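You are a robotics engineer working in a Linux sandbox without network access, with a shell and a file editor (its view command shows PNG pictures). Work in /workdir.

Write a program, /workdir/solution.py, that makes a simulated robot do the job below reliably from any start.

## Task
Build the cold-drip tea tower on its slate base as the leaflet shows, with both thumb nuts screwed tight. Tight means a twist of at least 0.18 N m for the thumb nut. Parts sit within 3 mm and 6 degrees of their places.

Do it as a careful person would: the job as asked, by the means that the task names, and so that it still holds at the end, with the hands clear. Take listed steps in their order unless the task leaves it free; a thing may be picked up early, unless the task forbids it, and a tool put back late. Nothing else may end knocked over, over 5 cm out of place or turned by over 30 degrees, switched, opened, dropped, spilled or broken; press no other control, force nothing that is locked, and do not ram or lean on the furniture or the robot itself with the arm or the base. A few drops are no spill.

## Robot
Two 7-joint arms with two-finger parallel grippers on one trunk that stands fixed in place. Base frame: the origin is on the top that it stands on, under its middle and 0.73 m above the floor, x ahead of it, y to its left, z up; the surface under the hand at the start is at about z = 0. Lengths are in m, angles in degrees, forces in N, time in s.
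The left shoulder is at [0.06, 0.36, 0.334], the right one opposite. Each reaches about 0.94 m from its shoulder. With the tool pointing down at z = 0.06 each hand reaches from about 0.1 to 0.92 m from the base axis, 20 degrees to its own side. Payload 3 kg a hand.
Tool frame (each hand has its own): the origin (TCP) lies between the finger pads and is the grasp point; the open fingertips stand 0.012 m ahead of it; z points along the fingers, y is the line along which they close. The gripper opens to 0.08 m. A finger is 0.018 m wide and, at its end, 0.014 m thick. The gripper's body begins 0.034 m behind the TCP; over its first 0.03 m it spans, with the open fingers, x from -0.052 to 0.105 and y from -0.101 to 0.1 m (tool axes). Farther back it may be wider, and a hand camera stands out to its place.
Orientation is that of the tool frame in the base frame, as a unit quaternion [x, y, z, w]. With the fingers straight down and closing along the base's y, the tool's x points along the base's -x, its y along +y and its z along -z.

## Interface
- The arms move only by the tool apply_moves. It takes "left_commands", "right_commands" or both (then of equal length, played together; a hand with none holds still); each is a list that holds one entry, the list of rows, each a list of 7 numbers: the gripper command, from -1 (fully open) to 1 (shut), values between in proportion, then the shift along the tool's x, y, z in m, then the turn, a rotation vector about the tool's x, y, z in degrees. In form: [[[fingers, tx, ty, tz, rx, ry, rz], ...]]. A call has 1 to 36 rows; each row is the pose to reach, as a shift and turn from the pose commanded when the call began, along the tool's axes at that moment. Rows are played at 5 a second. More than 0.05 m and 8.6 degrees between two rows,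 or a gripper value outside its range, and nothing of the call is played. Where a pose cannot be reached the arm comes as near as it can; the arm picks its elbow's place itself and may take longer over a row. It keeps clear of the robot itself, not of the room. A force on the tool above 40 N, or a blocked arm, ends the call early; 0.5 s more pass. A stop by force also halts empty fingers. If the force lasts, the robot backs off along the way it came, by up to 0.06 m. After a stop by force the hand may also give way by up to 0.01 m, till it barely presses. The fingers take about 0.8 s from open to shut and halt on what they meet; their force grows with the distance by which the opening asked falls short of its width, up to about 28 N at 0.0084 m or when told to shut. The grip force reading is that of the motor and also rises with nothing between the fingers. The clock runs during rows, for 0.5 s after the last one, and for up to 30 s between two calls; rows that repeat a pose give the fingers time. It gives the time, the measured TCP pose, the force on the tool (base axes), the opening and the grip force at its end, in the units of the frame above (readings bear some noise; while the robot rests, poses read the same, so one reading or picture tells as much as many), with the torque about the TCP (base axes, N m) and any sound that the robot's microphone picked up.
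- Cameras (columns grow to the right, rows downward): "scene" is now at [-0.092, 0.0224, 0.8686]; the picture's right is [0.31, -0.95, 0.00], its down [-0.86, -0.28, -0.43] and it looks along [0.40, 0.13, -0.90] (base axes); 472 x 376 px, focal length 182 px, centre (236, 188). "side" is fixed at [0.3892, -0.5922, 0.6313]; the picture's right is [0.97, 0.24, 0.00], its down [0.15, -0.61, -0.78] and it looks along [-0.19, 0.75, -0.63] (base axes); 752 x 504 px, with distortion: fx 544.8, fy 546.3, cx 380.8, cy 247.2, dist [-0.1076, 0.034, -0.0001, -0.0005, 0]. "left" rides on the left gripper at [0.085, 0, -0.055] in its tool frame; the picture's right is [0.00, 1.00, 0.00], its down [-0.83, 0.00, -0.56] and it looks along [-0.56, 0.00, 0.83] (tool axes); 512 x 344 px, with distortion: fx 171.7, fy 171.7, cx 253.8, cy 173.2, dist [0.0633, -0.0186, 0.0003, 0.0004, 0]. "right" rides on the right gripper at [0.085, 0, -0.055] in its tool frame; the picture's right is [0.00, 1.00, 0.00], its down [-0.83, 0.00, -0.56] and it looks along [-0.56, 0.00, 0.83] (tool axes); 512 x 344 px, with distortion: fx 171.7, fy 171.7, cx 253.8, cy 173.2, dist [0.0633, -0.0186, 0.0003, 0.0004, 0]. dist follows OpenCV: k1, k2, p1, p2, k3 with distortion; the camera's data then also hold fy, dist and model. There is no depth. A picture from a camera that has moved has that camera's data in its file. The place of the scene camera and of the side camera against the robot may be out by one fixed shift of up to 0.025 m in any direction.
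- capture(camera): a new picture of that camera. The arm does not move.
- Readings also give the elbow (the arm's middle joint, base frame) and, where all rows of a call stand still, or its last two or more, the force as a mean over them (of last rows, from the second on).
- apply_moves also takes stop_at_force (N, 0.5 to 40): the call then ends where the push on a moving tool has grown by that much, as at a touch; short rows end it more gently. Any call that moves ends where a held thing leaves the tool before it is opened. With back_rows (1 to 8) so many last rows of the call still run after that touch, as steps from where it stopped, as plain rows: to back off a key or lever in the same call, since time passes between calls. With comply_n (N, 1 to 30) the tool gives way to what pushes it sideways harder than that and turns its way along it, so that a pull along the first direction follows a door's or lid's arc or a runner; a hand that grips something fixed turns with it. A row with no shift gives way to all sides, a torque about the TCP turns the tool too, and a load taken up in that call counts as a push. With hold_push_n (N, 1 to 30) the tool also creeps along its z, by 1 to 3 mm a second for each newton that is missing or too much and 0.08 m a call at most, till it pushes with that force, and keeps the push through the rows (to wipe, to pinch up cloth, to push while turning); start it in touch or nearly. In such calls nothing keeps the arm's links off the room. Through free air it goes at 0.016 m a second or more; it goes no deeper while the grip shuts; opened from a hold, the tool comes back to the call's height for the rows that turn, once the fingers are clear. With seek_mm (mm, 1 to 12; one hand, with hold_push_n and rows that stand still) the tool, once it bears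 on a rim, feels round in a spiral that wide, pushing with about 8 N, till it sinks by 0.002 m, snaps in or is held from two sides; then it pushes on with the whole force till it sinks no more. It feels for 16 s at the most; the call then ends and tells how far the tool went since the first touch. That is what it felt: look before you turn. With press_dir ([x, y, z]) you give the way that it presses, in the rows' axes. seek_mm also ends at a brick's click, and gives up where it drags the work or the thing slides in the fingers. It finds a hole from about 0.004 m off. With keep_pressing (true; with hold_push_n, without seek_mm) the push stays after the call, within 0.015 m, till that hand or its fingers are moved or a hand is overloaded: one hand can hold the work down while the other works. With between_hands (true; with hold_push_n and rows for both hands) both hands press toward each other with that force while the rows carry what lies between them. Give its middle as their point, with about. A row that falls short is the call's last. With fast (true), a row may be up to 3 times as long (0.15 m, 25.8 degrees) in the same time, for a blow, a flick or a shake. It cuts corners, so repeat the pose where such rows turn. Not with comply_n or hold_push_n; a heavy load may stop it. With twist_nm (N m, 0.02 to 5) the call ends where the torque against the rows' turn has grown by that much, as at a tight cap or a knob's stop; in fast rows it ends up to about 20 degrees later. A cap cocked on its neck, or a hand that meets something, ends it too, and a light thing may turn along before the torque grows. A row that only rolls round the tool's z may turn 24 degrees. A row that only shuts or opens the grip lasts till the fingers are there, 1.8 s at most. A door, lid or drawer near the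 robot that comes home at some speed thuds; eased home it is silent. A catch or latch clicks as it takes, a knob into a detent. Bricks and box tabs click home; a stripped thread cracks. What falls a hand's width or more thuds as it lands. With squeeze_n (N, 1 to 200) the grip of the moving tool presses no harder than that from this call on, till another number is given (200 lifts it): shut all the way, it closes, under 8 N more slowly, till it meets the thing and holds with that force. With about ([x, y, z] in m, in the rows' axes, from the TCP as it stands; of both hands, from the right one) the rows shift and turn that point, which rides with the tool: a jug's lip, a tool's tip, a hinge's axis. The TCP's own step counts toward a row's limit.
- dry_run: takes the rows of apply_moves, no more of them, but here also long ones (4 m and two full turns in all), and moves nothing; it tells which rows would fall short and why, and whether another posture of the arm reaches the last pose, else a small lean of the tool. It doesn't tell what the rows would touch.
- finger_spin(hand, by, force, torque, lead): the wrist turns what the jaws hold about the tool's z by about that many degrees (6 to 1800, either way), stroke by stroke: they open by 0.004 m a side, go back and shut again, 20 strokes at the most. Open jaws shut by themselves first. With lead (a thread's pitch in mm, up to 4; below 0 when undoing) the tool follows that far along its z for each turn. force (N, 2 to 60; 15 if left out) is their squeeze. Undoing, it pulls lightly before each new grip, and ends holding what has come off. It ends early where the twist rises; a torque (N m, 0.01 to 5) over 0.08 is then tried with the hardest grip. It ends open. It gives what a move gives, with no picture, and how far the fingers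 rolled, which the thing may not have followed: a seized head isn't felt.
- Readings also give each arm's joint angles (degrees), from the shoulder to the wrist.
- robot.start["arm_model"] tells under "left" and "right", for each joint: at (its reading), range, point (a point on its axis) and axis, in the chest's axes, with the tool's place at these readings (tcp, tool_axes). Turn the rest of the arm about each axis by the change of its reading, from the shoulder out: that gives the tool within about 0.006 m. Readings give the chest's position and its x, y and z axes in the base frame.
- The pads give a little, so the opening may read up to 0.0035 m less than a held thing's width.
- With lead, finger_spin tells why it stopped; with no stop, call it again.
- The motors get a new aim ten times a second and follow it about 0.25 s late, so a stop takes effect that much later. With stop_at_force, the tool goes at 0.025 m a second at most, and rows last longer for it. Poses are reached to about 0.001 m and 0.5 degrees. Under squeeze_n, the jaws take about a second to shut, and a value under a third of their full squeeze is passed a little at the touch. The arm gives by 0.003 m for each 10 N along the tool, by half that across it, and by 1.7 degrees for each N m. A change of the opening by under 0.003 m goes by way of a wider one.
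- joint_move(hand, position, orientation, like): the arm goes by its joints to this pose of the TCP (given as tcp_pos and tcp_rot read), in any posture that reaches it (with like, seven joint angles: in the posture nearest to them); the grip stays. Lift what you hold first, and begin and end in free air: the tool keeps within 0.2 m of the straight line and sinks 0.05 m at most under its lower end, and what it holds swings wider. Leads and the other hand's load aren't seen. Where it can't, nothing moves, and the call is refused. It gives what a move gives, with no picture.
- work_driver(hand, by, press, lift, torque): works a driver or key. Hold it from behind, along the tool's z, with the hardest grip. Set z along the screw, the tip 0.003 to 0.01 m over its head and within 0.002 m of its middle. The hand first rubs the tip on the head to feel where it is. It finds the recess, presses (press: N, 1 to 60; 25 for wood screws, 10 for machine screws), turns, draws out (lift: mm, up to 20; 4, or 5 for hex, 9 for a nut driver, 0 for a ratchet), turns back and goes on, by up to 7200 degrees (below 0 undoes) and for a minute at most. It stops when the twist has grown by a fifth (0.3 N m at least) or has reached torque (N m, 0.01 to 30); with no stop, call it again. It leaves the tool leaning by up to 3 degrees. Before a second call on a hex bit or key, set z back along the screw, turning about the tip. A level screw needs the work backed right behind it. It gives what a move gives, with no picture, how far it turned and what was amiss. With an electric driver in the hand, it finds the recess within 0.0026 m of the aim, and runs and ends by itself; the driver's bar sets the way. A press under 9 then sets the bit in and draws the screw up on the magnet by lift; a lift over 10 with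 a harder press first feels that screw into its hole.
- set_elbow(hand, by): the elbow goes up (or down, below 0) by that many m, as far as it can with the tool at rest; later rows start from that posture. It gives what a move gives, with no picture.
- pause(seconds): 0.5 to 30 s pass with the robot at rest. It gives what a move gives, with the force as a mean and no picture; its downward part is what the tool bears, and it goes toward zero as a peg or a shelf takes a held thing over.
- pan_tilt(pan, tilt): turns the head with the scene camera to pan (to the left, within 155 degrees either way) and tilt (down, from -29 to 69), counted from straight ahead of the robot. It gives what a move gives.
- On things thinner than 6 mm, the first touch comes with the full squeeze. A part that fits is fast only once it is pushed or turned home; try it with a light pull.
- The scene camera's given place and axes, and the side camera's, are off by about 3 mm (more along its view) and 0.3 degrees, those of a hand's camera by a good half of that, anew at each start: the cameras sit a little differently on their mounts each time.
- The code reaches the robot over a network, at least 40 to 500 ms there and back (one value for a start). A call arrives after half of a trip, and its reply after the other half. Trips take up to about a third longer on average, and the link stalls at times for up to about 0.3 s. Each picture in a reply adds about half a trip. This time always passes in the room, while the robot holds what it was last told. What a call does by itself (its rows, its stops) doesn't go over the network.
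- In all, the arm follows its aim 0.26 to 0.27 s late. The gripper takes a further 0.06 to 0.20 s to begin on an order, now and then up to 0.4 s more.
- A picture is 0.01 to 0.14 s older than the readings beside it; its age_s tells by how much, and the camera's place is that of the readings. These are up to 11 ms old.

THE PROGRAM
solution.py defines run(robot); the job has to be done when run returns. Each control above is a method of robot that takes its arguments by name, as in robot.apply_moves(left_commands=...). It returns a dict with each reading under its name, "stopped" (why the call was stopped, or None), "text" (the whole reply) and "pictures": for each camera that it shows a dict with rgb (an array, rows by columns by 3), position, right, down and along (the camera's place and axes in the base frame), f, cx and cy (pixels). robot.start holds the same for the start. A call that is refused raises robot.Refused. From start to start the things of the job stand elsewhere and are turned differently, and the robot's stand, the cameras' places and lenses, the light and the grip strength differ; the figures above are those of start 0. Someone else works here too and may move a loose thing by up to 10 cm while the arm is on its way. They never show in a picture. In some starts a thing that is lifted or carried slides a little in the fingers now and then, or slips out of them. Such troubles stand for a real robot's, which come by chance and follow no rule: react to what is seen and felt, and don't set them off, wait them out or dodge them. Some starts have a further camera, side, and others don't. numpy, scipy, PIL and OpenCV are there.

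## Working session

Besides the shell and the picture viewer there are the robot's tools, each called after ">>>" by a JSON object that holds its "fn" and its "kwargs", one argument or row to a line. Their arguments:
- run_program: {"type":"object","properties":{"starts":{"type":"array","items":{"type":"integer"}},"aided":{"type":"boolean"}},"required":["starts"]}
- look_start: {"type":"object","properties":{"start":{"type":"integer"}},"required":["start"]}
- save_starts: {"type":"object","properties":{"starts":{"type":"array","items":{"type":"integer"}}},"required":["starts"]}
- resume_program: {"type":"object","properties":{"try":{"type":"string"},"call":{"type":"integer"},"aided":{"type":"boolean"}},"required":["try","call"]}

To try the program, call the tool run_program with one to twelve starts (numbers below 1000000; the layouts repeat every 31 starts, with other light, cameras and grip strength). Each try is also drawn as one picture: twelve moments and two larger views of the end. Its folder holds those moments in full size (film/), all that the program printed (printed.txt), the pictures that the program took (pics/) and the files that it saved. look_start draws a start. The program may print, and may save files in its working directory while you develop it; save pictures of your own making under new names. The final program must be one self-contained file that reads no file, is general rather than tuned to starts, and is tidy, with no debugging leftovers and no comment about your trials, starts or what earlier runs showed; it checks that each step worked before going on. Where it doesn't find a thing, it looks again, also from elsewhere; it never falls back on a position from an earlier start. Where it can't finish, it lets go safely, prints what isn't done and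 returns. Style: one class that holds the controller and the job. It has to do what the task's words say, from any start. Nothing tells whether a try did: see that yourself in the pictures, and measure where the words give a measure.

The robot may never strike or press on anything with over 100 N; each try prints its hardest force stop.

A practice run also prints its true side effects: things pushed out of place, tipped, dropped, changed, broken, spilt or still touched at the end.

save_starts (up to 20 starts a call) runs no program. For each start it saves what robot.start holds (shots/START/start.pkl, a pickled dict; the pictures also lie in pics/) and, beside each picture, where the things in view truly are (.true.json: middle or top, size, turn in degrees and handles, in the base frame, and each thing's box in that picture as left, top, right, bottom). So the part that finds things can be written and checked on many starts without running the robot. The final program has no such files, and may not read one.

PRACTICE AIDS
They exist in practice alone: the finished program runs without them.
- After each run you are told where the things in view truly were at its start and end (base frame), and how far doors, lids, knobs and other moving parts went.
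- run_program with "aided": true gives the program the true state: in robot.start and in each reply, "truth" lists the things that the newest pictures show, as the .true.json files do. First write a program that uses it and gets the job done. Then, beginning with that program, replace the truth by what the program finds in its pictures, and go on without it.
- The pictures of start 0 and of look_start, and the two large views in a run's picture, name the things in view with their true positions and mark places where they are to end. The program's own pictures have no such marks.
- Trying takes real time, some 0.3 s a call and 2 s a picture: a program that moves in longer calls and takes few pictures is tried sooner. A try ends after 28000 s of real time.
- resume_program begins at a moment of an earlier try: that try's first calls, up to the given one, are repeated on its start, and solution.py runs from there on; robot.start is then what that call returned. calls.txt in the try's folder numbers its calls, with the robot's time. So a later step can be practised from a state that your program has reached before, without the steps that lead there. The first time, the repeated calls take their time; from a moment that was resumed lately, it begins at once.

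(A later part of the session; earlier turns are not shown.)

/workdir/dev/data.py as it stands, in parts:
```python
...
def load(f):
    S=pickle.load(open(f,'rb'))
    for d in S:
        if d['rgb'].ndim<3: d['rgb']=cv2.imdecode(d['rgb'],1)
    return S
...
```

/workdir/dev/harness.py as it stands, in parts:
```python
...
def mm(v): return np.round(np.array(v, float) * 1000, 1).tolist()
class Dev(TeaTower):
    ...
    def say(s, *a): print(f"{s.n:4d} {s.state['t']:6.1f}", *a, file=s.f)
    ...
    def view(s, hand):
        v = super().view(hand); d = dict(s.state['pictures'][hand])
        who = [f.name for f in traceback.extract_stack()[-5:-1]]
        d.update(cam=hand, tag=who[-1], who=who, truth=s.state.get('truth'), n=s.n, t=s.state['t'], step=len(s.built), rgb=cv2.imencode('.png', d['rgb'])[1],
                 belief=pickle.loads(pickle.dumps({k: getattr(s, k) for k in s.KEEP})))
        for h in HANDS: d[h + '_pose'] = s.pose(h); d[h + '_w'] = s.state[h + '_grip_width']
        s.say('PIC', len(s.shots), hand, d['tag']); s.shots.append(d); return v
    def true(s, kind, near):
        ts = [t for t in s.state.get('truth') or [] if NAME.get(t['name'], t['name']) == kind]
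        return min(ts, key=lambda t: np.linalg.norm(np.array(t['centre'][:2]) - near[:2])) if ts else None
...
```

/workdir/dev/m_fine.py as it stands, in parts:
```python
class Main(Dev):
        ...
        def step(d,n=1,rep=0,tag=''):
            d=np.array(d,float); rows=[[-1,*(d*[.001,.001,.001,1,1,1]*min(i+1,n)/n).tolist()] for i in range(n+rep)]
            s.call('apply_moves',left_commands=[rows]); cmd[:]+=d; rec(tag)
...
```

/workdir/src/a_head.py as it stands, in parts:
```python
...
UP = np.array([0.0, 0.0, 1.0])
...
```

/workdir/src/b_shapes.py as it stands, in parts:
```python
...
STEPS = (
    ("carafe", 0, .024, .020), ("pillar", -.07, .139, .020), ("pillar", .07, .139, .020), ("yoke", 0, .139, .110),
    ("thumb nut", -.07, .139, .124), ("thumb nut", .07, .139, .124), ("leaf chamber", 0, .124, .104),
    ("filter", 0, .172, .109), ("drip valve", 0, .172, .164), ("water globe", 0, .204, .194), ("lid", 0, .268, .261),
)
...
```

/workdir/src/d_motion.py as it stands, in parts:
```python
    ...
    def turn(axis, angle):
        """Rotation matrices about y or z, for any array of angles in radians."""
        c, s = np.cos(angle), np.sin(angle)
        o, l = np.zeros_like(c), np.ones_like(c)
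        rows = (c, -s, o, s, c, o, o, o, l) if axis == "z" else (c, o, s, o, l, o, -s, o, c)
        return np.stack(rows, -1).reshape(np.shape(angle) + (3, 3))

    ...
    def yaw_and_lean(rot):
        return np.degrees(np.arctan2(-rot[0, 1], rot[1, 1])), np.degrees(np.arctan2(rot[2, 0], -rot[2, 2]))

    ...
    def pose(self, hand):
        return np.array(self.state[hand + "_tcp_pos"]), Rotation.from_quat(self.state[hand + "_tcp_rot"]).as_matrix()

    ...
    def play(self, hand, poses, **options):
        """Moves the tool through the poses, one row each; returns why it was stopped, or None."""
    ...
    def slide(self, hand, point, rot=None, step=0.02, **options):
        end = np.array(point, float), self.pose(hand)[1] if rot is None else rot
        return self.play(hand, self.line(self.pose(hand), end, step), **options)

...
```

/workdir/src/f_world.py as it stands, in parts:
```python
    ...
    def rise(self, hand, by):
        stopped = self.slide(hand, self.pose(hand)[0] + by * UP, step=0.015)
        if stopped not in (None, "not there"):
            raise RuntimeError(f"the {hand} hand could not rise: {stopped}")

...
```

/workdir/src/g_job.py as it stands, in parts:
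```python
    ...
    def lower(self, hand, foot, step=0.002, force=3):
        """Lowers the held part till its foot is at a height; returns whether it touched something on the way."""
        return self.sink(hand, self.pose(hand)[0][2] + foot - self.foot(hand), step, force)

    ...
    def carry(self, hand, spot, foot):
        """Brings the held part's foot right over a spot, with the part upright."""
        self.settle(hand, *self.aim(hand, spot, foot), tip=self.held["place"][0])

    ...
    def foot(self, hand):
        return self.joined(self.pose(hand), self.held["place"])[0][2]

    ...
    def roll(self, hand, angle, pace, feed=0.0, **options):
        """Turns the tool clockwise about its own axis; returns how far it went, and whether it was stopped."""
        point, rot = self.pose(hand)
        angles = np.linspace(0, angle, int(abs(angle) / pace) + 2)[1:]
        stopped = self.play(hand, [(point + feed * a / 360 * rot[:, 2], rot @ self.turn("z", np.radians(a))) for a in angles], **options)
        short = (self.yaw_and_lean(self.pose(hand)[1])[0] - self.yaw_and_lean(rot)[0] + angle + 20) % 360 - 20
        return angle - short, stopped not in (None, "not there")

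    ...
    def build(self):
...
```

```bash
cd /workdir; for f in dev/harness.py dev/build.sh dev/lg.sh dev/ed.py dev/vis.py dev/data.py dev/ss.py dev/truth.py dev/fake.py; do echo "### $f"; cat $f; done; ls runs; ls runs/014_start28; df -h /workdir | tail -1
```

```text
### dev/harness.py

import pickle, time, contextlib, traceback, base64
NAME = {'slate base': 'base', 'globe lid': 'lid'}
def mm(v): return np.round(np.array(v, float) * 1000, 1).tolist()
class Dev(TeaTower):
    KEEP = ('opening', 'load', 'mount', 'leaflet', 'base', 'loose', 'built', 'held', 'barred')
    def __init__(s, robot):
        super().__init__(robot); s.shots = []; s.n = 0; s.marks = {}; s.tag = ''; s.f = open('log.txt', 'w', buffering=1)
    def say(s, *a): print(f"{s.n:4d} {s.state['t']:6.1f}", *a, file=s.f)
    def call(s, control, **a):
        r = super().call(control, **a); s.n += 1
        if control in ('capture',): return r
        h = a.get('hand') or ('left' if 'left_commands' in a else 'right' if 'right_commands' in a else None)
        if h is None: s.say(control, a, r.get('left_mean force'), r.get('right_mean force')); return r
        st = s.state; p, R = s.pose(h); rows = a.get(h + '_commands', [[]])[0]
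        opts = {k: v for k, v in a.items() if 'commands' not in k and k not in ('hand', 'position', 'orientation', 'like')}
        extra = {k: v for k, v in r.items() if k not in s.robot.start and 'joints allow' not in k and 'mean force' not in k and not k.startswith('stopped')}
        s.say('   ', h[0], control if not rows else f'{len(rows)}r', opts or '', 'p', mm(p), np.round(s.yaw_and_lean(R), 1).tolist(), 'F', st[h + '_force'], 'T', st[h + '_ft_torque'],
              'w', st[h + '_grip_width'], st[h + '_gripper_force'], 'q', np.round(st[h + '_joint angles']).astype(int).tolist(), (r['stopped'] or '')[:95], extra or '')
        return r
    def view(s, hand):
        v = super().view(hand); d = dict(s.state['pictures'][hand])
        who = [f.name for f in traceback.extract_stack()[-5:-1]]
        d.update(cam=hand, tag=who[-1], who=who, truth=s.state.get('truth'), n=s.n, t=s.state['t'], step=len(s.built), rgb=cv2.imencode('.png', d['rgb'])[1],
                 belief=pickle.loads(pickle.dumps({k: getattr(s, k) for k in s.KEEP})))
        for h in HANDS: d[h + '_pose'] = s.pose(h); d[h + '_w'] = s.state[h + '_grip_width']
        s.say('PIC', len(s.shots), hand, d['tag']); s.shots.append(d); return v
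    def true(s, kind, near):
        ts = [t for t in s.state.get('truth') or [] if NAME.get(t['name'], t['name']) == kind]
        return min(ts, key=lambda t: np.linalg.norm(np.array(t['centre'][:2]) - near[:2])) if ts else None
    def err(s, kind, spot):
        t = s.true(kind, spot)
        if t is None: return ''
        return f"err {mm(spot[:2] - t['centre'][:2])}" + (f" {(spot[2] - t['yaw'] + 90) % 180 - 90:.1f}" if kind in ('base', 'yoke') else '') + f" z {t['foot_top_z']} tilt {t['tilt']}"
    def find_base(s, views):
        super().find_base(views); s.say('BASE', np.round(s.base, 4).tolist(), s.err('base', s.base))
    def find(s, part, views):
        old = part['spot'].copy(); r = super().find(part, views); s.say('FIND', part['kind'], r, 'moved', mm(part['spot'][:2] - old[:2]), s.err(part['kind'], part['spot'])); return r
    def take_stock(s, views):
        r = super().take_stock(views); s.say('STOCK missing', r, 'leaflet', s.leaflet, 'base', s.base, [(p['kind'], mm(p['spot'][:2])) for p in s.loose]); return r
    def calibrate(s, hand):
        super().calibrate(hand); s.say('CAL', hand, mm(s.mount[hand]), s.err('base', s.base))
    def mark(s, name):
        s.marks[s.n] = pickle.dumps({k: getattr(s, k) for k in s.KEEP}); s.say('MARK', name)
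    def add(s, step):
        s.mark(f'===== {step}'); super().add(step)
    def screw(s, *a):
        s.mark('screw'); return super().screw(*a)
    def note(s, what, *a):
        if what == 'plan':
            p = a[2]; s.say('PLAN', p['hand'], 'lean', p['lean'], 'yaws', p['pick_yaw'], p['put_yaw'], 'relay', p['relay'], 'at', mm(a[1]['spot'][:2]))
        elif what == 'hold':
            k = s.held['part']['kind']; pl = s.joined(s.pose(s.held['hand']), s.held['place']); mid = pl[0] + pl[1][:, 2] * PARTS[k][1] / 2
            t = s.true(k, mid)
            s.say('HOLD', k, 'met %.2f' % a[0], 'change', mm(a[1][0]), np.round(Rotation.from_matrix(a[1][1]).as_rotvec(degrees=True), 1).tolist(),
                  t and f"err {mm(mid - t['centre'])} tilt {t['tilt']}")
        elif what == 'placed':
            k, along, _, rest = s.built[-1]; t = s.true(k, s.seat(along)); b = s.true('base', s.base)
            if t and b:
                u = np.array([np.cos(np.radians(b['yaw'])), np.sin(np.radians(b['yaw']))]); u *= np.sign(u @ s.turn('z', np.radians(s.base[2]))[:2, 0])
                s.say('PLACED', k, mm(np.array(t['centre'][:2]) - b['centre'][:2] - along * u), t['foot_top_z'], 'tilt', t['tilt'], 'yaw', t['yaw'], b['yaw'])
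        else: s.say(what.upper(), *[np.round(x, 4) if isinstance(x, (float, np.ndarray)) else x for x in a])
    def main(s): s.build()
def run(robot):
    np.set_printoptions(suppress=True, linewidth=200, precision=4)
    s = Main(robot); t0 = time.process_time()
    if STATE: s.__dict__.update(pickle.loads(base64.b64decode(STATE)))
    try: s.main()
    except Exception as e: s.say('EXC', traceback.format_exc()); print('EXC', repr(e))
    print('built', len(s.built), 'cpu', round(time.process_time() - t0))
    pickle.dump(s.shots, open('shots.pkl', 'wb')); pickle.dump(s.marks, open('marks.pkl', 'wb'))
STATE = None
Main = Dev
### dev/build.sh
#!/bin/bash
cd /workdir; cat src/[a-z]_*.py "$@" > solution.py
### dev/lg.sh
#!/bin/bash
# lg.sh run from to : compact log
sed -E "s/ T \[[^]]*\]//; s/'stop_at_force'/saf/; s/, the force on the tool changed.*/ TOUCH/; s/\{'(left|right) hand out of reach, approached as far as the arm can'/{OOR/; s/, /,/g" /workdir/runs/$1/log.txt | awk -v a=${2:-0} -v b=${3:-99999} '($1+0>=a && $1+0<=b && $1 ~ /^[0-9]+$/) || ($1 !~ /^[0-9]+$/ && b==99999)' | grep -v " PIC " | cut -c1-${W:-190}
### dev/ed.py
def sub(p,a,b):
    p='/workdir/'+p; s=open(p).read(); assert s.count(a)==1,(p,a,s.count(a)); open(p,'w').write(s.replace(a,b))
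def method(p,name,text):
    """replace the method of that name (with its decorator) by text"""
    import re
    p='/workdir/'+p; s=open(p).read(); m=re.search(r'(    @staticmethod\n)?    def '+name+r'\(',s); assert m,name
    n=re.search(r'\n\n(?=    (def |@|# ---)|\n*def |\n*\Z)',s[m.end():]); e=m.end()+n.start() if n else len(s)-1
    t=text.strip('\n')
    open(p,'w').write(s[:m.start()]+t+s[e:] if t else s[:m.start()]+s[e+2:])
### dev/vis.py
import sys,pickle,glob,types,time
sys.path[:0]=['/workdir/dev']
import numpy as np,cv2
from data import *
M=types.ModuleType('M'); exec(compile(''.join(open(f).read() for f in sorted(glob.glob('/workdir/src/[a-z]_*.py'))),'built','exec'),M.__dict__)
np.set_printoptions(precision=2,suppress=True,linewidth=200)
NAME={'slate base':'base','globe lid':'lid'}
class R: start=pickle.load(open('/workdir/shots/0/start.pkl','rb'))
def new(): return M.TeaTower(R)
def dev(T,d): return T.develop(d['cam'],d,d[d['cam']+'_pose'],d[d['cam']+'_w'])
def place(t): return np.array([*t['centre'][:2],t['foot_top_z'][0]]),M.TeaTower.turn('z',np.radians(t['yaw']))
def overlay(T,shape,pl,view,size=400,reach=2,pad=8):
    e=T.edges(shape,pl,view,reach)
    if not len(e): return np.zeros((size,size,3),np.uint8)
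    px=T.project(view,pl[0]+e[:,:3]@pl[1].T); c=(px.min(0)+px.max(0))/2; sc=size/((px.max(0)-px.min(0)).max()+2*pad)
    A=np.array([[-sc,0,size/2+sc*c[0]],[0,-sc,size/2+sc*c[1]]])
    im=cv2.warpAffine((255*(view['rgb'][:,:,::-1]/255)**.7*(0.6+0.4*view['free'][...,None])).astype(np.uint8),A,(size,size),flags=cv2.INTER_CUBIC)
    f=lambda p:tuple(np.round((A[:,:2]@p+A[:,2])*16).astype(int))
    for p,q,w in zip(px,e[:,3:5],e[:,7]):
        cv2.circle(im,f(p),20,(0,0,255),-1,cv2.LINE_AA,4)
        if w>0.3: cv2.circle(im,f(q),18,(0,255,0),-1,cv2.LINE_AA,4)
    return im
def grid(ims,cols,out='/workdir/tmp/a.png'):
    ims=list(ims)
    while len(ims)%cols: ims.append(ims[0]*0)
    cv2.imwrite(out,np.vstack([np.hstack(ims[i:i+cols]) for i in range(0,len(ims),cols)]))
### dev/data.py
import pickle,glob,numpy as np,cv2
def load(f):
    S=pickle.load(open(f,'rb'))
    for d in S:
        if d['rgb'].ndim<3: d['rgb']=cv2.imdecode(d['rgb'],1)
    return S
def runs(pat): 
    for f in sorted(glob.glob(f'/workdir/runs/{pat}/shots.pkl')): yield f.split('/')[-2],load(f)
def things(S):
    th={}
    for d in S:
        for t in d['truth'] or []: th[(t['name'],tuple(t['centre']))]=t
    return list(th.values())
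### dev/ss.py
"""contact sheet from a shots.pkl: ss.py pkl out cols scale idx..."""
import sys,cv2,numpy as np,pickle
sys.path.insert(0,'/workdir/dev'); from data import load
S=load(sys.argv[1]); out,cols,sc=sys.argv[2],int(sys.argv[3]),float(sys.argv[4])
ims=[]
for i in ([int(a) for a in sys.argv[5:]] or range(len(S))):
    d=S[i]; im=d['rgb'][:,:,::-1]
    if d['cam'] in('left','right'): im=im[::-1,::-1]
    im=cv2.resize(im,(int(512*sc),int(344*sc)),interpolation=cv2.INTER_CUBIC if sc>1 else cv2.INTER_AREA)
    cv2.putText(im,f"{i} {d.get('tag','')}",(5,20),0,0.6,(0,255,255),2); ims.append(im)
while len(ims)%cols: ims.append(np.zeros_like(ims[0]))
cv2.imwrite(out,np.vstack([np.hstack(ims[i:i+cols]) for i in range(0,len(ims),cols)]))
### dev/truth.py
import pickle,json,glob,numpy as np
def layout(s):
    th={}
    for f in sorted(glob.glob(f'/workdir/shots/{s}/pics/*.true.json')):
        for t in json.load(open(f))['things']:
            th[(t['name'],tuple(t['centre']))]=t
    return list(th.values())
### dev/fake.py
"""kinematic stand-in for offline planner checks"""
import pickle,numpy as np,sys
sys.path.insert(0,'/workdir/dev')
from scipy.spatial.transform import Rotation
from truth import layout
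class Fake:
    class Refused(Exception): pass
    def __init__(s,n,T):
        s.start=pickle.load(open(f'/workdir/shots/{n}/start.pkl','rb')); s.start['truth']=layout(n); s.st=dict(s.start); s.k=T(s); s.calls=0
    def apply_moves(s,**a):
        s.calls+=1
        for h in('left','right'):
            if h+'_commands' not in a: continue
            rows=np.array(a[h+'_commands'][0]); assert len(rows)<=36
            p=np.array(s.st[h+'_tcp_pos']);R=Rotation.from_quat(s.st[h+'_tcp_rot']).as_matrix(); q=np.radians(s.st[h+'_joint angles'])[None]
            lp,lR=p,R
            for r in rows:
                P=p+R@r[1:4];Q=R@Rotation.from_rotvec(r[4:],degrees=True).as_matrix()
                assert np.linalg.norm(P-lp)<=0.0501 and np.degrees(Rotation.from_matrix(lR.T@Q).magnitude())<=8.6,(P-lp,np.degrees(Rotation.from_matrix(lR.T@Q).magnitude()))
                lp,lR=P,Q; q,room=s.k.solve(h,q,P[None],Q[None],3)
                if room[0]<0: print('FAKE: short',h,P,room,np.degrees(q).round())
            s.st.update({h+'_tcp_pos':P.tolist(),h+'_tcp_rot':Rotation.from_matrix(Q).as_quat().tolist(),h+'_joint angles':np.degrees(q[0]).tolist(),h+'_grip_width':0.04*(1-rows[-1,0])}); s.st['t']+=0.2*len(rows)+0.8
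        return s.st
    def capture(s,camera): return s.st
    def pause(s,seconds): return s.st
    def set_elbow(s,hand,by):
        p=np.array([s.st[hand+'_tcp_pos']]);R=Rotation.from_quat(s.st[hand+'_tcp_rot']).as_matrix(); y,l=s.k.yaw_and_lean(R)
        s.st[hand+'_joint angles']=np.degrees(s.k.posture(hand,p,np.array([y]),np.array([l]))[0][0]).tolist(); return s.st
    def finger_spin(s,**a): return dict(s.st,stopped='x',text='')
002_start1
004_start0
005_start0
006_start11
007_start0
007_start1
007_start2
007_start3
007_start4
007_start5
008_start10
008_start13
008_start14
008_start16
008_start17
008_start19
008_start22
008_start24
008_start27
008_start30
008_start7
008_start9
009_start0
009_start11
009_start21
009_start27
009_start28
009_start4
010_start4
011_start11
012_start0
013_start0
013_start11
013_start28
013_start4
014_start0
014_start11
014_start28
014_start4
calls.txt
film
film.png
log.txt
marks.pkl
pics
printed.txt
shots.pkl
solution.py
/dev/vda        252G  2.3G   79G   3% /
```

```bash
cd /workdir; W=230 dev/lg.sh 014_start28 205 245; sed -n 220,235p runs/014_start28/calls.txt | cut -c1-150; cat dev/m_api.py | head -30
```

```text
 205  422.0     l 2r  p [-50.2,780.3,360.0] [104.5,-0.3] F [0.3,-0.8,0.1] w 0.0275 0.1 q [-61,-28,-39,136,-19,67,15]  
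 206  424.0     l joint_move  p [-50.4,780.2,360.2] [104.8,-0.5] F [0.5,0.3,0.4] w 0.0275 0.2 q [-102,-21,-3,137,-1,64,1]  
 207  432.2     r 36r  p [644.2,-414.7,298.1] [58.8,0.4] F [-0.4,0.5,0.6] w 0.0464 0.1 q [-45,11,42,113,-9,59,-58]  
 208  439.3     r 32r  p [437.1,206.7,117.9] [160.0,-0.1] F [0.2,0.0,0.3] w 0.0464 0.0 q [16,52,50,94,-46,57,-78]  
 209  441.5     r joint_move  p [437.4,206.9,118.0] [160.0,0.0] F [-0.3,-0.3,-0.3] w 0.0464 0.1 q [54,38,2,96,-2,45,-103]  
 210  441.5 SEEN thumb nut 0.012 0.9538 0.8696
 210  441.5 FIND thumb nut True moved [-1.5,-0.3] err [-0.9,0.1] z [0.0,0.021] tilt 0
 211  443.4     r 5r  p [436.8,205.9,45.3] [160.0,-0.1] F [0.3,0.9,1.0] w 0.0464 0.0 q [54,46,3,95,-3,40,-102]  
 212  444.2     r 1r  p [435.1,206.5,44.9] [160.0,-0.1] F [-0.4,-0.6,-0.1] w 0.0464 0.1 q [54,46,3,95,-3,40,-102]  
 213  445.1     r 1r  p [436.4,206.0,46.1] [160.0,-0.2] F [0.2,-0.5,0.0] w 0.0464 0.0 q [54,46,3,95,-3,40,-102]  
 214  445.1 SEEN thumb nut 0.012 0.9464 0.8696
 214  445.1 FIND thumb nut True moved [-0.1,-0.1] err [-1.0,0.0] z [0.0,0.021] tilt 0
 215  448.1     r 11r {saf: 3} p [435.5,205.6,16.2] [160.0,-0.1] F [-0.4,-0.5,0.3] w 0.0464 0.1 q [54,49,3,94,-4,37,-102]  
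 216  449.0     r 1r  p [436.5,206.3,15.0] [160.0,-0.1] F [-0.4,0.3,-0.7] w 0.0464 0.1 q [54,49,3,93,-4,37,-102]  
 217  450.2     r 1r {'squeeze_n': 200} p [436.5,206.3,14.9] [160.0,-0.2] F [0.3,-0.1,-0.2] w 0.0263 44.2 q [54,49,3,93,-4,37,-102]  
 219  452.6     r 7r  p [436.4,205.4,115.2] [160.0,-0.2] F [-0.2,-0.3,-0.6] w 0.0263 43.4 q [54,38,3,96,-2,46,-102]  
 220  456.2     r 14r  p [326.4,105.6,181.2] [125.2,0.1] F [0.2,-0.2,-1.6] w 0.0263 44.1 q [59,10,1,130,-1,40,-65]  
 221  456.2 BASE [0.322,0.1749,91.5378] err [-0.0,-0.1] 0.5 z [0.0,0.139] tilt 0
 221  456.2 HOLD thumb nut met 0.85 change [-0.0,0.2,-0.4] [0.0,-0.3,0.0] err [0.2,-0.1,-0.2] tilt 0
 222  457.3     r 1r  p [322.9,105.1,179.5] [125.2,0.1] F [-0.3,-0.2,-0.2] w 0.0263 44.6 q [59,10,2,130,-1,40,-64]  
 223  458.1     r 1r  p [324.6,104.4,179.1] [125.2,0.1] F [-0.5,0.0,-1.2] w 0.0263 44.0 q [59,10,2,130,-1,40,-64]  
 224  459.0     r 1r  p [324.5,104.5,180.1] [125.2,0.1] F [0.9,-0.2,-1.2] w 0.0263 43.2 q [59,10,2,130,-1,40,-64]  
 225  460.0     r 2r  p [323.1,104.3,162.3] [125.2,0.1] F [-0.6,-0.2,0.0] w 0.0263 44.5 q [59,12,2,130,-1,37,-64]  
 226  460.8     r 1r  p [324.0,104.9,162.1] [125.2,0.1] F [0.7,-0.3,-0.7] w 0.0263 43.9 q [59,12,2,130,-1,37,-64]  
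 227  460.8 BASE [0.3215,0.1783,91.5838] err [-0.5,3.3] 0.6 z [0.0,0.139] tilt 0
 227  460.8 HOLD thumb nut met 0.87 change [0.2,0.4,-0.3] [0.0,-0.4,0.0] err [-0.2,0.2,-0.3] tilt 0
 228  461.9     r 1r  p [323.7,107.8,160.7] [125.2,0.1] F [-1.2,-0.3,0.0] w 0.0263 43.5 q [63,13,-2,130,1,37,-65]  
 229  463.7     r 7r {saf: 4} p [323.8,108.0,153.8] [125.2,0.1] F [1.0,-0.2,0.4] w 0.0263 44.5 q [62,14,-2,130,0,36,-65] stopped in row 5 (right hand): the force on the tool changed by as much as was asked; the comma 
 229  463.7 LOWERED 0.0009
 229  463.7 MARK screw
 230  465.1     r 4r {'twist_nm': 0.1,'squeeze_n': 10} p [323.8,107.5,153.8] [55.7,-0.1] F [0.1,-0.8,-0.8] w 0.0266 10.9 q [69,14,-8,130,3,36,3]  
 230  465.1 STROKE 69.5369 69.5369 False
 231  466.2     r 1r  p [323.7,107.5,152.7] [55.3,-0.1] F [0.4,-0.4,-0.7] w 0.0367 0.1 q [69,14,-8,130,3,36,3]  
 232  467.6     r 4r  p [324.1,108.1,153.7] [125.2,-0.0] F [0.3,1.2,0.1] w 0.0367 0.1 q [62,14,-2,130,0,36,-65]  
 233  470.5     r 1r {'squeeze_n': 10} p [323.5,107.9,153.7] [125.0,0.1] F [-0.3,0.8,0.5] w 0.0 33.6 q [62,14,-1,130,1,36,-65]  
 234  471.9     r 4r {'twist_nm': 0.1,'squeeze_n': 10} p [323.3,108.2,152.9] [54.6,0.3] F [0.1,-0.3,0.4] w 0.0 34.2 q [69,14,-8,130,3,37,4]  
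 234  471.9 STROKE 70.358 139.8949 False
 235  473.2     r 1r  p [323.2,108.2,153.0] [55.0,0.3] F [1.0,0.2,-0.2] w 0.0356 0.1 q [69,14,-8,130,3,37,3]  
 236  474.6     r 4r  p [323.8,108.3,152.7] [125.7,0.4] F [0.7,0.3,-1.1] w 0.0356 0.0 q [61,14,-1,130,0,36,-65]  
 237  475.4     r 1r  p [323.9,108.2,153.8] [125.3,-0.2] F [-0.8,0.7,0.1] w 0.0356 0.0 q [61,14,-1,130,0,36,-65]  
 238  478.3     r 1r {'squeeze_n': 10} p [323.9,108.2,153.5] [124.9,-0.1] F [-1.2,0.3,0.1] w 0.001 0.1 q [61,14,-1,130,0,36,-65]  
 239  479.7     r 4r {'twist_nm': 0.1,'squeeze_n': 10} p [323.6,107.9,152.9] [54.6,0.2] F [-0.1,0.7,-0.3] w 0.001 0.1 q [68,14,-8,130,3,36,4]  
 239  479.7 STROKE 70.257 210.1519 False
 240  481.0     r 1r  p [323.4,107.9,152.9] [54.8,-0.3] F [0.2,0.3,-0.1] w 0.0357 0.0 q [68,14,-8,130,3,36,4]  
 241  482.4     r 4r  p [323.9,108.1,152.7] [125.6,-0.1] F [-0.3,0.9,-0.7] w 0.0357 0.0 q [60,14,0,130,0,36,-65]  
 242  485.1     r 1r {'squeeze_n': 10} p [324.0,108.1,152.5] [125.3,-0.2] F [0.1,0.2,1.1] w 0.0003 0.3 q [60,14,0,130,0,36,-65]  
 243  486.5     r 4r {'twist_nm': 0.1,'squeeze_n': 10} p [323.6,108.4,152.4] [55.2,-0.3] F [1.3,0.4,0.5] w 0.0003 0.1 q [70,14,-10,130,4,36,2]  
 243  486.5 STROKE 70.1508 280.3027 False
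 244  487.8     r 1r  p [323.4,108.3,152.5] [55.5,-0.3] F [-0.6,-0.2,-0.2] w 0.0359 0.0 q [70,14,-10,130,4,36,2]  
 245  489.2     r 4r  p [323.4,108.4,152.4] [125.7,-0.1] F [0.1,0.8,-0.5] w 0.0359 0.0 q [59,14,1,130,0,36,-65]  
220 456.2 s apply_moves
221 456.3 s capture
222 457.3 s apply_moves
223 458.1 s apply_moves
224 459.0 s apply_moves
225 460.0 s apply_moves
226 460.8 s apply_moves
227 461.0 s capture
228 461.9 s apply_moves
229 463.7 s apply_moves
230 465.1 s apply_moves
231 466.2 s apply_moves
232 467.6 s apply_moves
233 470.5 s apply_moves
234 471.9 s apply_moves
235 473.2 s apply_moves
class Main(Dev):
    def main(s):
        print(np.degrees(s.limits).round().tolist())
        for hand in HANDS: s.rise(hand, max(0.36 - s.pose(hand)[0][2], 0))
        for hand in HANDS:
            s.travel(hand, *s.parking(hand))
            p, y = s.parking(hand)
            like = np.degrees(s.posture(hand, p[None], np.array([y]), np.zeros(1))[0][0])
            r = s.call('joint_move', hand=hand, position=p.tolist(), orientation=Rotation.from_matrix(s.attitude(y)).as_quat().tolist(), like=like.tolist())
            print(like.round(), r['text'][:300])
        h = 'left'
        s.travel(h, np.array([.35, .2, .36]), 0)
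        def dry(rows, **k):
            try:
                r = s.robot.dry_run(left_commands=[rows], **k); print({a: b for a, b in r.items() if a not in s.robot.start or a in ('text',)})
            except Exception as e: print('refused', e)
        dry([[-1, 0, 0, .1, 0, 0, 0]])
        dry([[-1, 0, 0, .1, 0, 0, 0], [-1, .3, -.2, .1, 0, 0, 0], [-1, 0, 0, .1, 0, 0, 0]])
        for opts, dz in (({}, 0), ({}, .00013), ({'twist_nm': .1}, .00013), ({'fast': True, 'twist_nm': .1}, .00013), ({'stop_at_force': 10, 'twist_nm': .1}, 0)):
            for sign in (1, -1):
                try: s.call('apply_moves', left_commands=[[[-1, 0, 0, sign * dz * i, 0, 0, sign * 24 * i] for i in range(1, 5)]], **opts)
                except Exception as e: print('refused', opts, dz, e)
        for q, yaw in (((.3, -.1, .36), -30), ((.2, .5, .36), 60), ((.5, .3, .36), 0)):
            q = np.array(q); like = np.degrees(s.posture(h, q[None], np.array([yaw]), np.zeros(1))[0][0])
            s.call('joint_move', hand=h, position=q.tolist(), orientation=Rotation.from_matrix(s.attitude(yaw)).as_quat().tolist(), like=like.tolist()); print(like.round())
```

```bash
cd /workdir; W=230 dev/lg.sh 014_start4 195 260 | cut -c1-200; cat runs/014_start4/printed.txt | tail -20
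```

```text
 195  464.5 SEEN thumb nut 0.012 0.5635 0.819
 195  464.5 FIND thumb nut True moved [0.3,-1.0] err [-1.3,2.1] z [0.0,0.021] tilt 0
 196  466.3     l 1r  p [427.9,61.1,45.1] [-59.7,0.1] F [-0.3,0.7,-0.2] w 0.0458 0.1 q [46,22,-5,141,7,17,-26]  
 197  469.2     l 10r {saf: 3} p [427.9,62.0,16.0] [-59.7,0.1] F [0.0,1.1,-0.3] w 0.0458 0.2 q [44,27,-4,140,8,13,-26]  
 198  470.4     l 1r  p [428.1,60.8,15.0] [-59.7,0.1] F [-0.3,0.0,-0.1] w 0.0458 0.1 q [44,27,-4,139,8,13,-26]  
 199  472.4     l 1r {'squeeze_n': 200} p [428.3,60.8,15.0] [-59.7,0.1] F [-0.1,0.7,0.0] w 0.0266 29.9 q [44,27,-3,139,8,14,-27]  
 201  475.4     l 7r  p [427.9,61.2,115.9] [-59.7,-0.0] F [0.7,0.5,-1.2] w 0.0266 30.1 q [46,11,-6,142,3,27,-23]  
 202  480.4     l 20r  p [170.1,-65.0,178.9] [-130.6,0.1] F [-0.6,-0.5,-0.7] w 0.0266 29.8 q [62,-3,13,148,1,35,-56]  
 203  480.4 BASE [0.2354,-0.0419,18.5623] err [0.4,0.1] 0.6 z [0.0,0.139] tilt 0
 203  480.4 HOLD thumb nut met 0.94 change [1.3,-0.4,-1.0] [-0.0,-0.3,-0.0] err [1.5,1.4,0.4] tilt 0
 204  482.2     l 1r  p [168.7,-65.2,179.6] [-130.6,0.1] F [-0.4,-0.4,-0.1] w 0.0266 30.5 q [62,-4,14,149,1,35,-56]  
 205  483.4     l 1r  p [168.5,-64.2,180.6] [-130.6,0.1] F [0.7,0.1,-0.5] w 0.0266 30.0 q [62,-4,14,149,1,35,-56]  
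 206  484.7     l 2r  p [167.8,-65.0,162.5] [-130.7,0.2] F [-0.2,0.1,-1.1] w 0.0266 30.2 q [62,-1,14,149,0,32,-55]  
 207  485.9     l 1r  p [169.1,-64.8,161.9] [-130.6,0.1] F [0.2,0.0,-0.4] w 0.0266 30.0 q [62,-1,14,149,0,32,-55]  
 208  485.9 BASE [0.2352,-0.0417,18.313] err [0.2,0.3] 0.3 z [0.0,0.139] tilt 0
 208  485.9 HOLD thumb nut met 0.88 change [1.0,-0.5,-0.9] [-0.0,-0.2,-0.0] err [1.5,1.6,0.4] tilt 0
 209  487.6     l 1r  p [168.0,-63.7,160.5] [-130.7,0.1] F [-0.7,-0.1,-0.1] w 0.0266 30.7 q [62,-1,14,149,0,32,-55]  
 210  489.6     l 7r {saf: 4} p [168.3,-63.6,153.2] [-130.6,0.1] F [0.4,0.5,-1.0] w 0.0266 30.4 q [62,0,14,149,0,30,-55] stopped in row 6 (left hand): the force on the tool changed by as much as was a
 210  489.6 LOWERED 0.0002
 210  489.6 MARK screw
 211  491.2     l 3r {'twist_nm': 0.1,'squeeze_n': 10} p [168.1,-63.2,154.0] [169.6,0.2] F [0.7,-0.6,0.7] w 0.0267 9.6 q [61,0,15,150,0,30,-115]  
 211  491.2 STROKE 59.8312 59.8312 False
 212  492.8     l 1r  p [167.7,-63.2,152.7] [169.1,0.1] F [0.3,0.4,-0.1] w 0.0368 0.1 q [61,0,15,150,0,30,-115]  {'heard': 'thud'}
 213  494.3     l 3r  p [167.6,-63.3,153.8] [-130.8,0.1] F [0.8,0.4,0.1] w 0.0368 0.1 q [60,0,16,150,0,30,-55]  
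 214  495.4     l 1r  p [169.2,-63.0,152.3] [-130.8,0.1] F [-0.1,-0.2,-0.7] w 0.0368 0.0 q [60,0,16,150,-1,30,-55]  
 215  498.6     l 1r {'squeeze_n': 10} p [169.1,-63.1,152.3] [-131.0,0.1] F [-1.0,-0.5,0.7] w 0.0 23.5 q [60,0,16,150,-1,30,-55]  
 216  500.1     l 3r {'twist_nm': 0.1,'squeeze_n': 10} p [169.6,-63.1,151.4] [168.6,0.1] F [-0.4,0.2,0.2] w 0.0 23.6 q [58,0,17,150,0,30,-116]  
 216  500.1 STROKE 60.3943 120.2255 False
 217  501.7     l 1r  p [169.6,-63.1,151.4] [169.1,0.1] F [-0.5,-0.4,0.2] w 0.0369 0.1 q [58,0,17,150,0,30,-115]  
 218  503.2     l 3r  p [169.2,-63.1,151.4] [-130.1,0.2] F [-0.4,0.1,0.2] w 0.0369 0.1 q [58,0,18,150,-1,30,-54]  
 219  504.4     l 1r  p [168.0,-63.1,153.7] [-131.1,-0.2] F [0.1,-0.2,-0.3] w 0.0369 0.0 q [58,0,18,150,0,30,-56]  
 220  505.5     l 1r  p [169.3,-63.1,152.5] [-131.1,-0.2] F [0.3,0.2,1.4] w 0.0369 0.1 q [58,0,18,149,0,30,-56]  
 221  508.6     l 1r {'squeeze_n': 10} p [169.2,-63.1,152.4] [-131.1,-0.2] F [0.6,0.3,-0.1] w 0.0 18.7 q [58,0,18,149,0,30,-56]  
 222  510.1     l 3r {'twist_nm': 0.1,'squeeze_n': 10} p [169.5,-63.6,152.1] [168.5,-0.2] F [0.2,-0.9,0.3] w 0.0 18.3 q [56,1,19,149,0,31,-116]  
 222  510.1 STROKE 60.404 180.6295 False
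 223  511.7     l 1r  p [169.5,-63.6,152.1] [168.9,-0.2] F [-0.3,0.3,0.1] w 0.0368 0.0 q [56,1,19,149,0,31,-116]  
 224  513.2     l 3r  p [169.3,-63.5,152.1] [-130.3,-0.2] F [-1.1,0.3,0.3] w 0.0368 0.0 q [56,0,19,149,0,30,-55]  
 225  516.5     l 1r {'squeeze_n': 10} p [169.2,-63.5,151.8] [-130.7,-0.2] F [-0.1,-0.7,-0.5] w 0.0001 17.5 q [56,0,19,149,0,30,-55]  
 226  518.0     l 3r {'twist_nm': 0.1,'squeeze_n': 10} p [169.6,-63.9,151.4] [168.9,-0.2] F [-1.2,0.8,0.7] w 0.0001 17.2 q [55,1,21,149,0,30,-116]  
 226  518.0 STROKE 60.4222 241.0516 False
 227  519.5     l 1r  p [169.7,-63.9,151.3] [169.4,-0.2] F [-0.1,0.3,-0.2] w 0.037 0.1 q [55,1,21,149,0,30,-115]  
 228  521.0     l 3r  p [169.5,-63.8,151.3] [-129.8,-0.2] F [0.2,-1.3,0.3] w 0.037 0.0 q [54,1,21,149,0,30,-54]  
 229  522.2     l 1r  p [168.8,-62.4,152.3] [-130.7,-0.2] F [-0.6,1.0,0.4] w 0.037 0.0 q [54,0,21,150,0,30,-56]  
 230  523.3     l 1r  p [167.8,-63.3,151.0] [-130.7,-0.2] F [0.4,-0.4,-0.4] w 0.037 0.1 q [54,1,21,150,0,30,-55]  
 231  524.5     l 1r  p [169.3,-64.1,152.3] [-130.7,-0.2] F [0.4,-0.2,0.7] w 0.037 0.1 q [54,0,21,149,0,30,-55]  
 232  525.6     l 1r  p [169.2,-62.4,152.2] [-130.7,-0.2] F [-1.2,0.1,0.1] w 0.037 0.0 q [54,0,21,150,0,30,-56]  
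 233  528.7     l 1r {'squeeze_n': 10} p [168.9,-62.5,152.0] [-130.7,-0.1] F [0.2,1.0,-0.1] w 0.0 17.8 q [54,0,21,150,0,30,-55]  
 234  530.1     l 3r {'twist_nm': 0.1,'squeeze_n': 10} p [168.9,-62.5,151.3] [-152.9,-0.1] F [0.2,0.3,-0.1] w 0.0 0.0 q [54,0,22,150,0,30,-77] stopped in row 3 (left hand): the force on the tool passe
 234  530.1 STROKE 22.2145 263.2662 True
 235  531.6     l 1r  p [168.9,-62.5,151.4] [-152.7,-0.1] F [-0.4,-0.1,0.4] w 0.0371 0.2 q [54,0,22,150,0,30,-77]  {'stops so far': '1,the hardest at 40 N'}
 236  532.8     l 1r  p [168.9,-62.4,151.3] [-130.2,-0.1] F [0.5,0.7,1.0] w 0.0371 0.0 q [54,0,22,150,0,30,-55]  {'stops so far': '1,the hardest at 40 N'}
 237  533.9     l 1r  p [168.8,-63.5,151.3] [-131.1,-0.1] F [0.1,0.8,-0.4] w 0.0371 0.0 q [54,1,22,149,0,30,-55]  {'stops so far': '1,the hardest at 40 N'}
 238  535.5     l 1r {'squeeze_n': 200} p [168.8,-63.4,151.4] [-131.1,-0.1] F [0.7,-0.4,1.2] w 0.0 23.3 q [54,1,22,149,0,30,-55]  {'stops so far': '1,the hardest at 40 N'}
 239  542.6     l 31r {'twist_nm': 0.3} p [168.8,-63.4,152.0] [169.1,0.0] F [0.5,0.9,-0.6] w 0.0 23.3 q [53,0,23,149,0,30,-115]  {'stops so far': '1,the hardest at 40 N'}
 240  544.0 pause {'seconds': 0.5} [-0.21,-0.14,-0.09] [0.07,0.08,0.19]
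 240  544.0 TIGHT 59.8336 False [0.02,-0.03,-0.01]
 240  544.0 STROKE 59.8336 323.0998 True
 241  545.5     l 1r  p [168.8,-63.4,151.8] [169.2,-0.0] F [-0.2,0.0,0.0] w 0.037 0.0 q [53,0,23,149,0,30,-115]  {'stops so far': '1,the hardest at 40 N'}
 242  547.1     l 3r  p [169.4,-63.3,151.9] [-130.5,0.0] F [0.1,0.7,-0.2] w 0.037 0.1 q [52,0,23,149,0,30,-55]  {'stops so far': '1,the hardest at 40 N'}
 243  548.2     l 1r  p [169.3,-63.3,151.9] [-131.0,0.0] F [0.8,0.6,0.4] w 0.037 0.0 q [52,0,23,149,0,30,-55]  {'stops so far': '1,the hardest at 40 N'}
 244  549.8     l 1r {'squeeze_n': 200} p [168.5,-63.4,152.0] [-131.0,0.0] F [0.1,-0.5,-0.2] w 0.0 23.4 q [52,0,23,149,0,30,-55]  {'stops so far': '1,the hardest at 40 N'}
 245  556.9     l 31r {'twist_nm': 0.3} p [168.8,-63.3,151.1] [169.0,-0.0] F [-0.2,-0.6,0.9] w 0.0 23.8 q [51,1,24,149,0,30,-115]  {'stops so far': '1,the hardest at 40 N'}
 246  558.3 pause {'seconds': 0.5} [-0.13,0.15,0.24] [-0.12,0.37,-0.09]
 246  558.3 TIGHT 60.0521 False [0.01,-0.02,-0.02]
 246  558.3 STROKE 60.0521 383.1519 True
 247  559.9     l 1r  p [168.7,-63.3,151.1] [169.1,-0.0] F [0.5,0.1,-0.3] w 0.0371 0.0 q [51,1,24,149,0,30,-115]  {'stops so far': '1,the hardest at 40 N'}
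 248  561.4     l 3r  p [168.3,-63.4,151.3] [-130.8,0.1] F [0.1,-0.1,0.7] w 0.0371 0.2 q [51,0,25,149,0,30,-55]  {'stops so far': '1,the hardest at 40 N'}
 249  562.9     l 1r {'squeeze_n': 200} p [168.4,-63.4,151.3] [-131.1,0.0] F [-0.2,-0.3,1.0] w 0.0 23.6 q [51,0,25,149,0,30,-55]  {'stops so far': '1,the hardest at 40 N'}
 250  570.1     l 31r {'twist_nm': 0.3} p [168.2,-62.8,151.3] [169.1,0.0] F [0.1,-0.2,0.2] w 0.0 23.6 q [50,0,26,150,0,30,-115]  {'stops so far': '1,the hardest at 40 N'}
 251  571.5 pause {'seconds': 0.5} [-0.07,0.28,0.33] [0.13,0.0,0.25]
 251  571.5 TIGHT 59.8337 False [0.01,-0.03,-0.04]
 251  571.5 STROKE 59.8337 442.9856 True
 252  573.1     l 1r  p [168.2,-62.8,151.3] [169.1,0.0] F [-0.4,-0.8,0.2] w 0.0369 0.0 q [50,0,26,150,0,30,-115]  {'stops so far': '1,the hardest at 40 N'}
 253  574.6     l 3r  p [168.4,-63.6,151.4] [-131.0,0.0] F [0.2,-0.8,0.4] w 0.0369 0.0 q [50,1,26,149,-1,30,-55]  {'stops so far': '1,the hardest at 40 N'}
 254  576.1     l 1r {'squeeze_n': 200} p [168.4,-63.6,151.3] [-131.1,0.0] F [0.7,-0.4,-0.2] w 0.0 23.4 q [50,1,26,149,-1,30,-55]  {'stops so far': '1,the hardest at 40 N'}
 255  583.3     l 31r {'twist_nm': 0.3} p [168.0,-63.4,151.3] [168.9,0.0] F [0.5,-0.7,0.5] w 0.0 23.3 q [49,0,27,150,0,30,-115]  {'stops so far': '1,the hardest at 40 N'}
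 256  584.7 pause {'seconds': 0.5} [0.04,-0.05,0.22] [0.18,0.1,-0.09]
 256  584.7 TIGHT 60.0619 False [-0.01,0.01,0.01]
 256  584.7 STROKE 60.0619 503.0475 True
 257  586.2     l 1r  p [168.0,-63.4,151.3] [168.9,0.0] F [-0.1,-0.1,0.8] w 0.0369 0.0 q [49,0,27,150,0,30,-115]  {'stops so far': '1,the hardest at 40 N'}
 258  587.9     l 3r  p [168.0,-63.2,151.3] [-130.8,0.0] F [-1.5,-0.3,0.4] w 0.0369 0.1 q [49,0,27,150,0,30,-55]  {'stops so far': '1,the hardest at 40 N'}
 259  589.0     l 1r  p [169.4,-63.0,150.1] [-131.1,0.0] F [0.1,-0.1,1.1] w 0.0369 0.0 q [49,1,27,150,-1,30,-55]  {'stops so far': '1,the hardest at 40 N'}
 260  590.2     l 1r  p [167.9,-63.2,151.3] [-131.1,0.0] F [0.9,0.0,0.3] w 0.0369 0.1 q [49,0,27,150,0,30,-55]  {'stops so far': '1,the hardest at 40 N'}
EXC RuntimeError('the right hand was held up: stopped in row 31 (right hand): the arm was blocked (hand on something outside); the commanded pose is now the measured one')
built 6 cpu 30
```

```bash
cd /workdir; cat > dev/res.sh <<'E'
#!/bin/bash
# res.sh run mark main.py : build with the state of that mark
cd /workdir; python3 - "$@" <<'P'
import sys,pickle,base64
m=pickle.load(open(f'/workdir/runs/{sys.argv[1]}/marks.pkl','rb')); print(sorted(m))
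open('/workdir/tmp/state.py','w').write(f"STATE = {base64.b64encode(m[int(sys.argv[2])])!r}\n")
P
shift 2; dev/build.sh dev/harness.py "$@" tmp/state.py
E
chmod +x dev/res.sh
cat > dev/m_nut.py <<'E'
class Main(Dev):
    def main(s):
        h = s.held['hand']; step = STEPS[len(s.built)]
        v = s.view(h); b = s.true('base', s.base); s.base = np.array([*b['centre'][:2], s.base[2] + (b['yaw'] - s.base[2] + 90) % 180 - 90])
        seat = s.seat(step[1]); s.say('seat', seat, b)
        def nut():
            s.view(h); t = s.true('thumb nut', seat); b = s.true('base', s.base)
            s.say('NUT', t and (mm(np.array(t['centre'][:2]) - seat[:2]), t['foot_top_z'], t['tilt'], t['yaw']), 'base', mm(np.array(b['centre'][:2]) - s.base[:2]), b['yaw'])
        def pull():
            z = s.pose(h)[0][2]; r = s.slide(h, s.pose(h)[0] + .006 * UP, step=.001, stop_at_force=2.5); s.say('PULL', r and r[:90], mm(s.pose(h)[0][2] - z)); return r
        for off, ang in ((.003, 200), (.002, 200), (.0012, 200), (0, 0), (0, 30), (0, 60), (0, 120), (0, 200)):
            s.say('--- offset', off, 'angle', ang)
            s.carry(h, seat + (off, 0, 0), .147)
            s.lower(h, .13, force=3); nut()
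            p, R = s.pose(h)
            if ang:
                rows = [(p, R @ s.turn('z', np.radians(a))) for a in np.linspace(0, ang, int(ang / 15) + 2)[1:]]
                s.play(h, rows, hold_push_n=3, twist_nm=.2); s.say(s.state['text'][:200].replace('\n', ' ')); nut()
            if pull():
                nut(); p, R = s.pose(h)
                for i in range(int(ang / 30) + 1):
                    s.roll(h, -30, 15, .002)
                    if not pull(): break
                else: s.say('STUCK'); return
            s.rise(h, .148 - s.foot(h)); nut()
            y = s.yaw_and_lean(s.pose(h)[1])[0]; s.roll(h, -((125 - y + 20) % 360 - 20), 20)
E
dev/res.sh 014_start28 229 dev/m_nut.py
```

```text
[41, 92, 115, 137, 203, 229]
```

>>> {"fn": "resume_program", "kwargs": {
  "try": "014_start28",
  "call": 227,
  "aided": true
}}

```text
start 28: the program ran to its end; ended at 593 s after 120 calls; force stops 0; side effects: dt nut0 is still touched; picture: runs/015_start28/film.png
truly, at the start (base frame, m): slate base middle [0.322, 0.175, 0.07], turned -89.0 degrees; pillar middle [0.192, 0.205, 0.045], turned 147.0 degrees; pillar middle [0.372, 0.348, 0.045], turned -179.0 degrees; yoke middle [0.474, 0.428, 0.007], turned -84.0 degrees; leaf chamber middle [0.36, 0.529, 0.034], turned -55.0 degrees; filter middle [0.129, 0.112, 0.039], turned -97.0 degrees; drip valve middle [0.462, 0.096, 0.02], turned 169.0 degrees; water globe middle [0.22, -0.004, 0.037], turned 59.0 degrees; globe lid middle [0.415, -0.045, 0.014], turned -76.0 degrees; thumb nut middle [0.437, 0.206, 0.011], turned 3.0 degrees; thumb nut middle [0.332, -0.052, 0.011], turned 14.0 degrees; leaflet middle [0.645, 0.165, 0.133], turned -89.0 degrees
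truly, at the end (base frame, m): slate base middle [0.323, 0.174, 0.07], turned -88.0 degrees; carafe middle [0.323, 0.175, 0.06], turned 175.0 degrees; pillar middle [0.325, 0.104, 0.065], turned 104.0 degrees; pillar middle [0.321, 0.243, 0.065], turned 169.0 degrees; yoke middle [0.323, 0.174, 0.117], turned 92.0 degrees; leaf chamber middle [0.36, 0.529, 0.034], turned -55.0 degrees; filter middle [0.129, 0.112, 0.039], turned -97.0 degrees; drip valve middle [0.462, 0.096, 0.02], turned 169.0 degrees; water globe middle [0.22, -0.004, 0.037], turned 59.0 degrees; globe lid middle [0.415, -0.045, 0.014], turned -76.0 degrees; thumb nut middle [0.324, 0.105, 0.158], turned -40.0 degrees; thumb nut middle [0.332, -0.052, 0.011], turned 14.0 degrees; leaflet middle [0.645, 0.165, 0.133], turned -89.0 degrees
built 4 cpu 2
```

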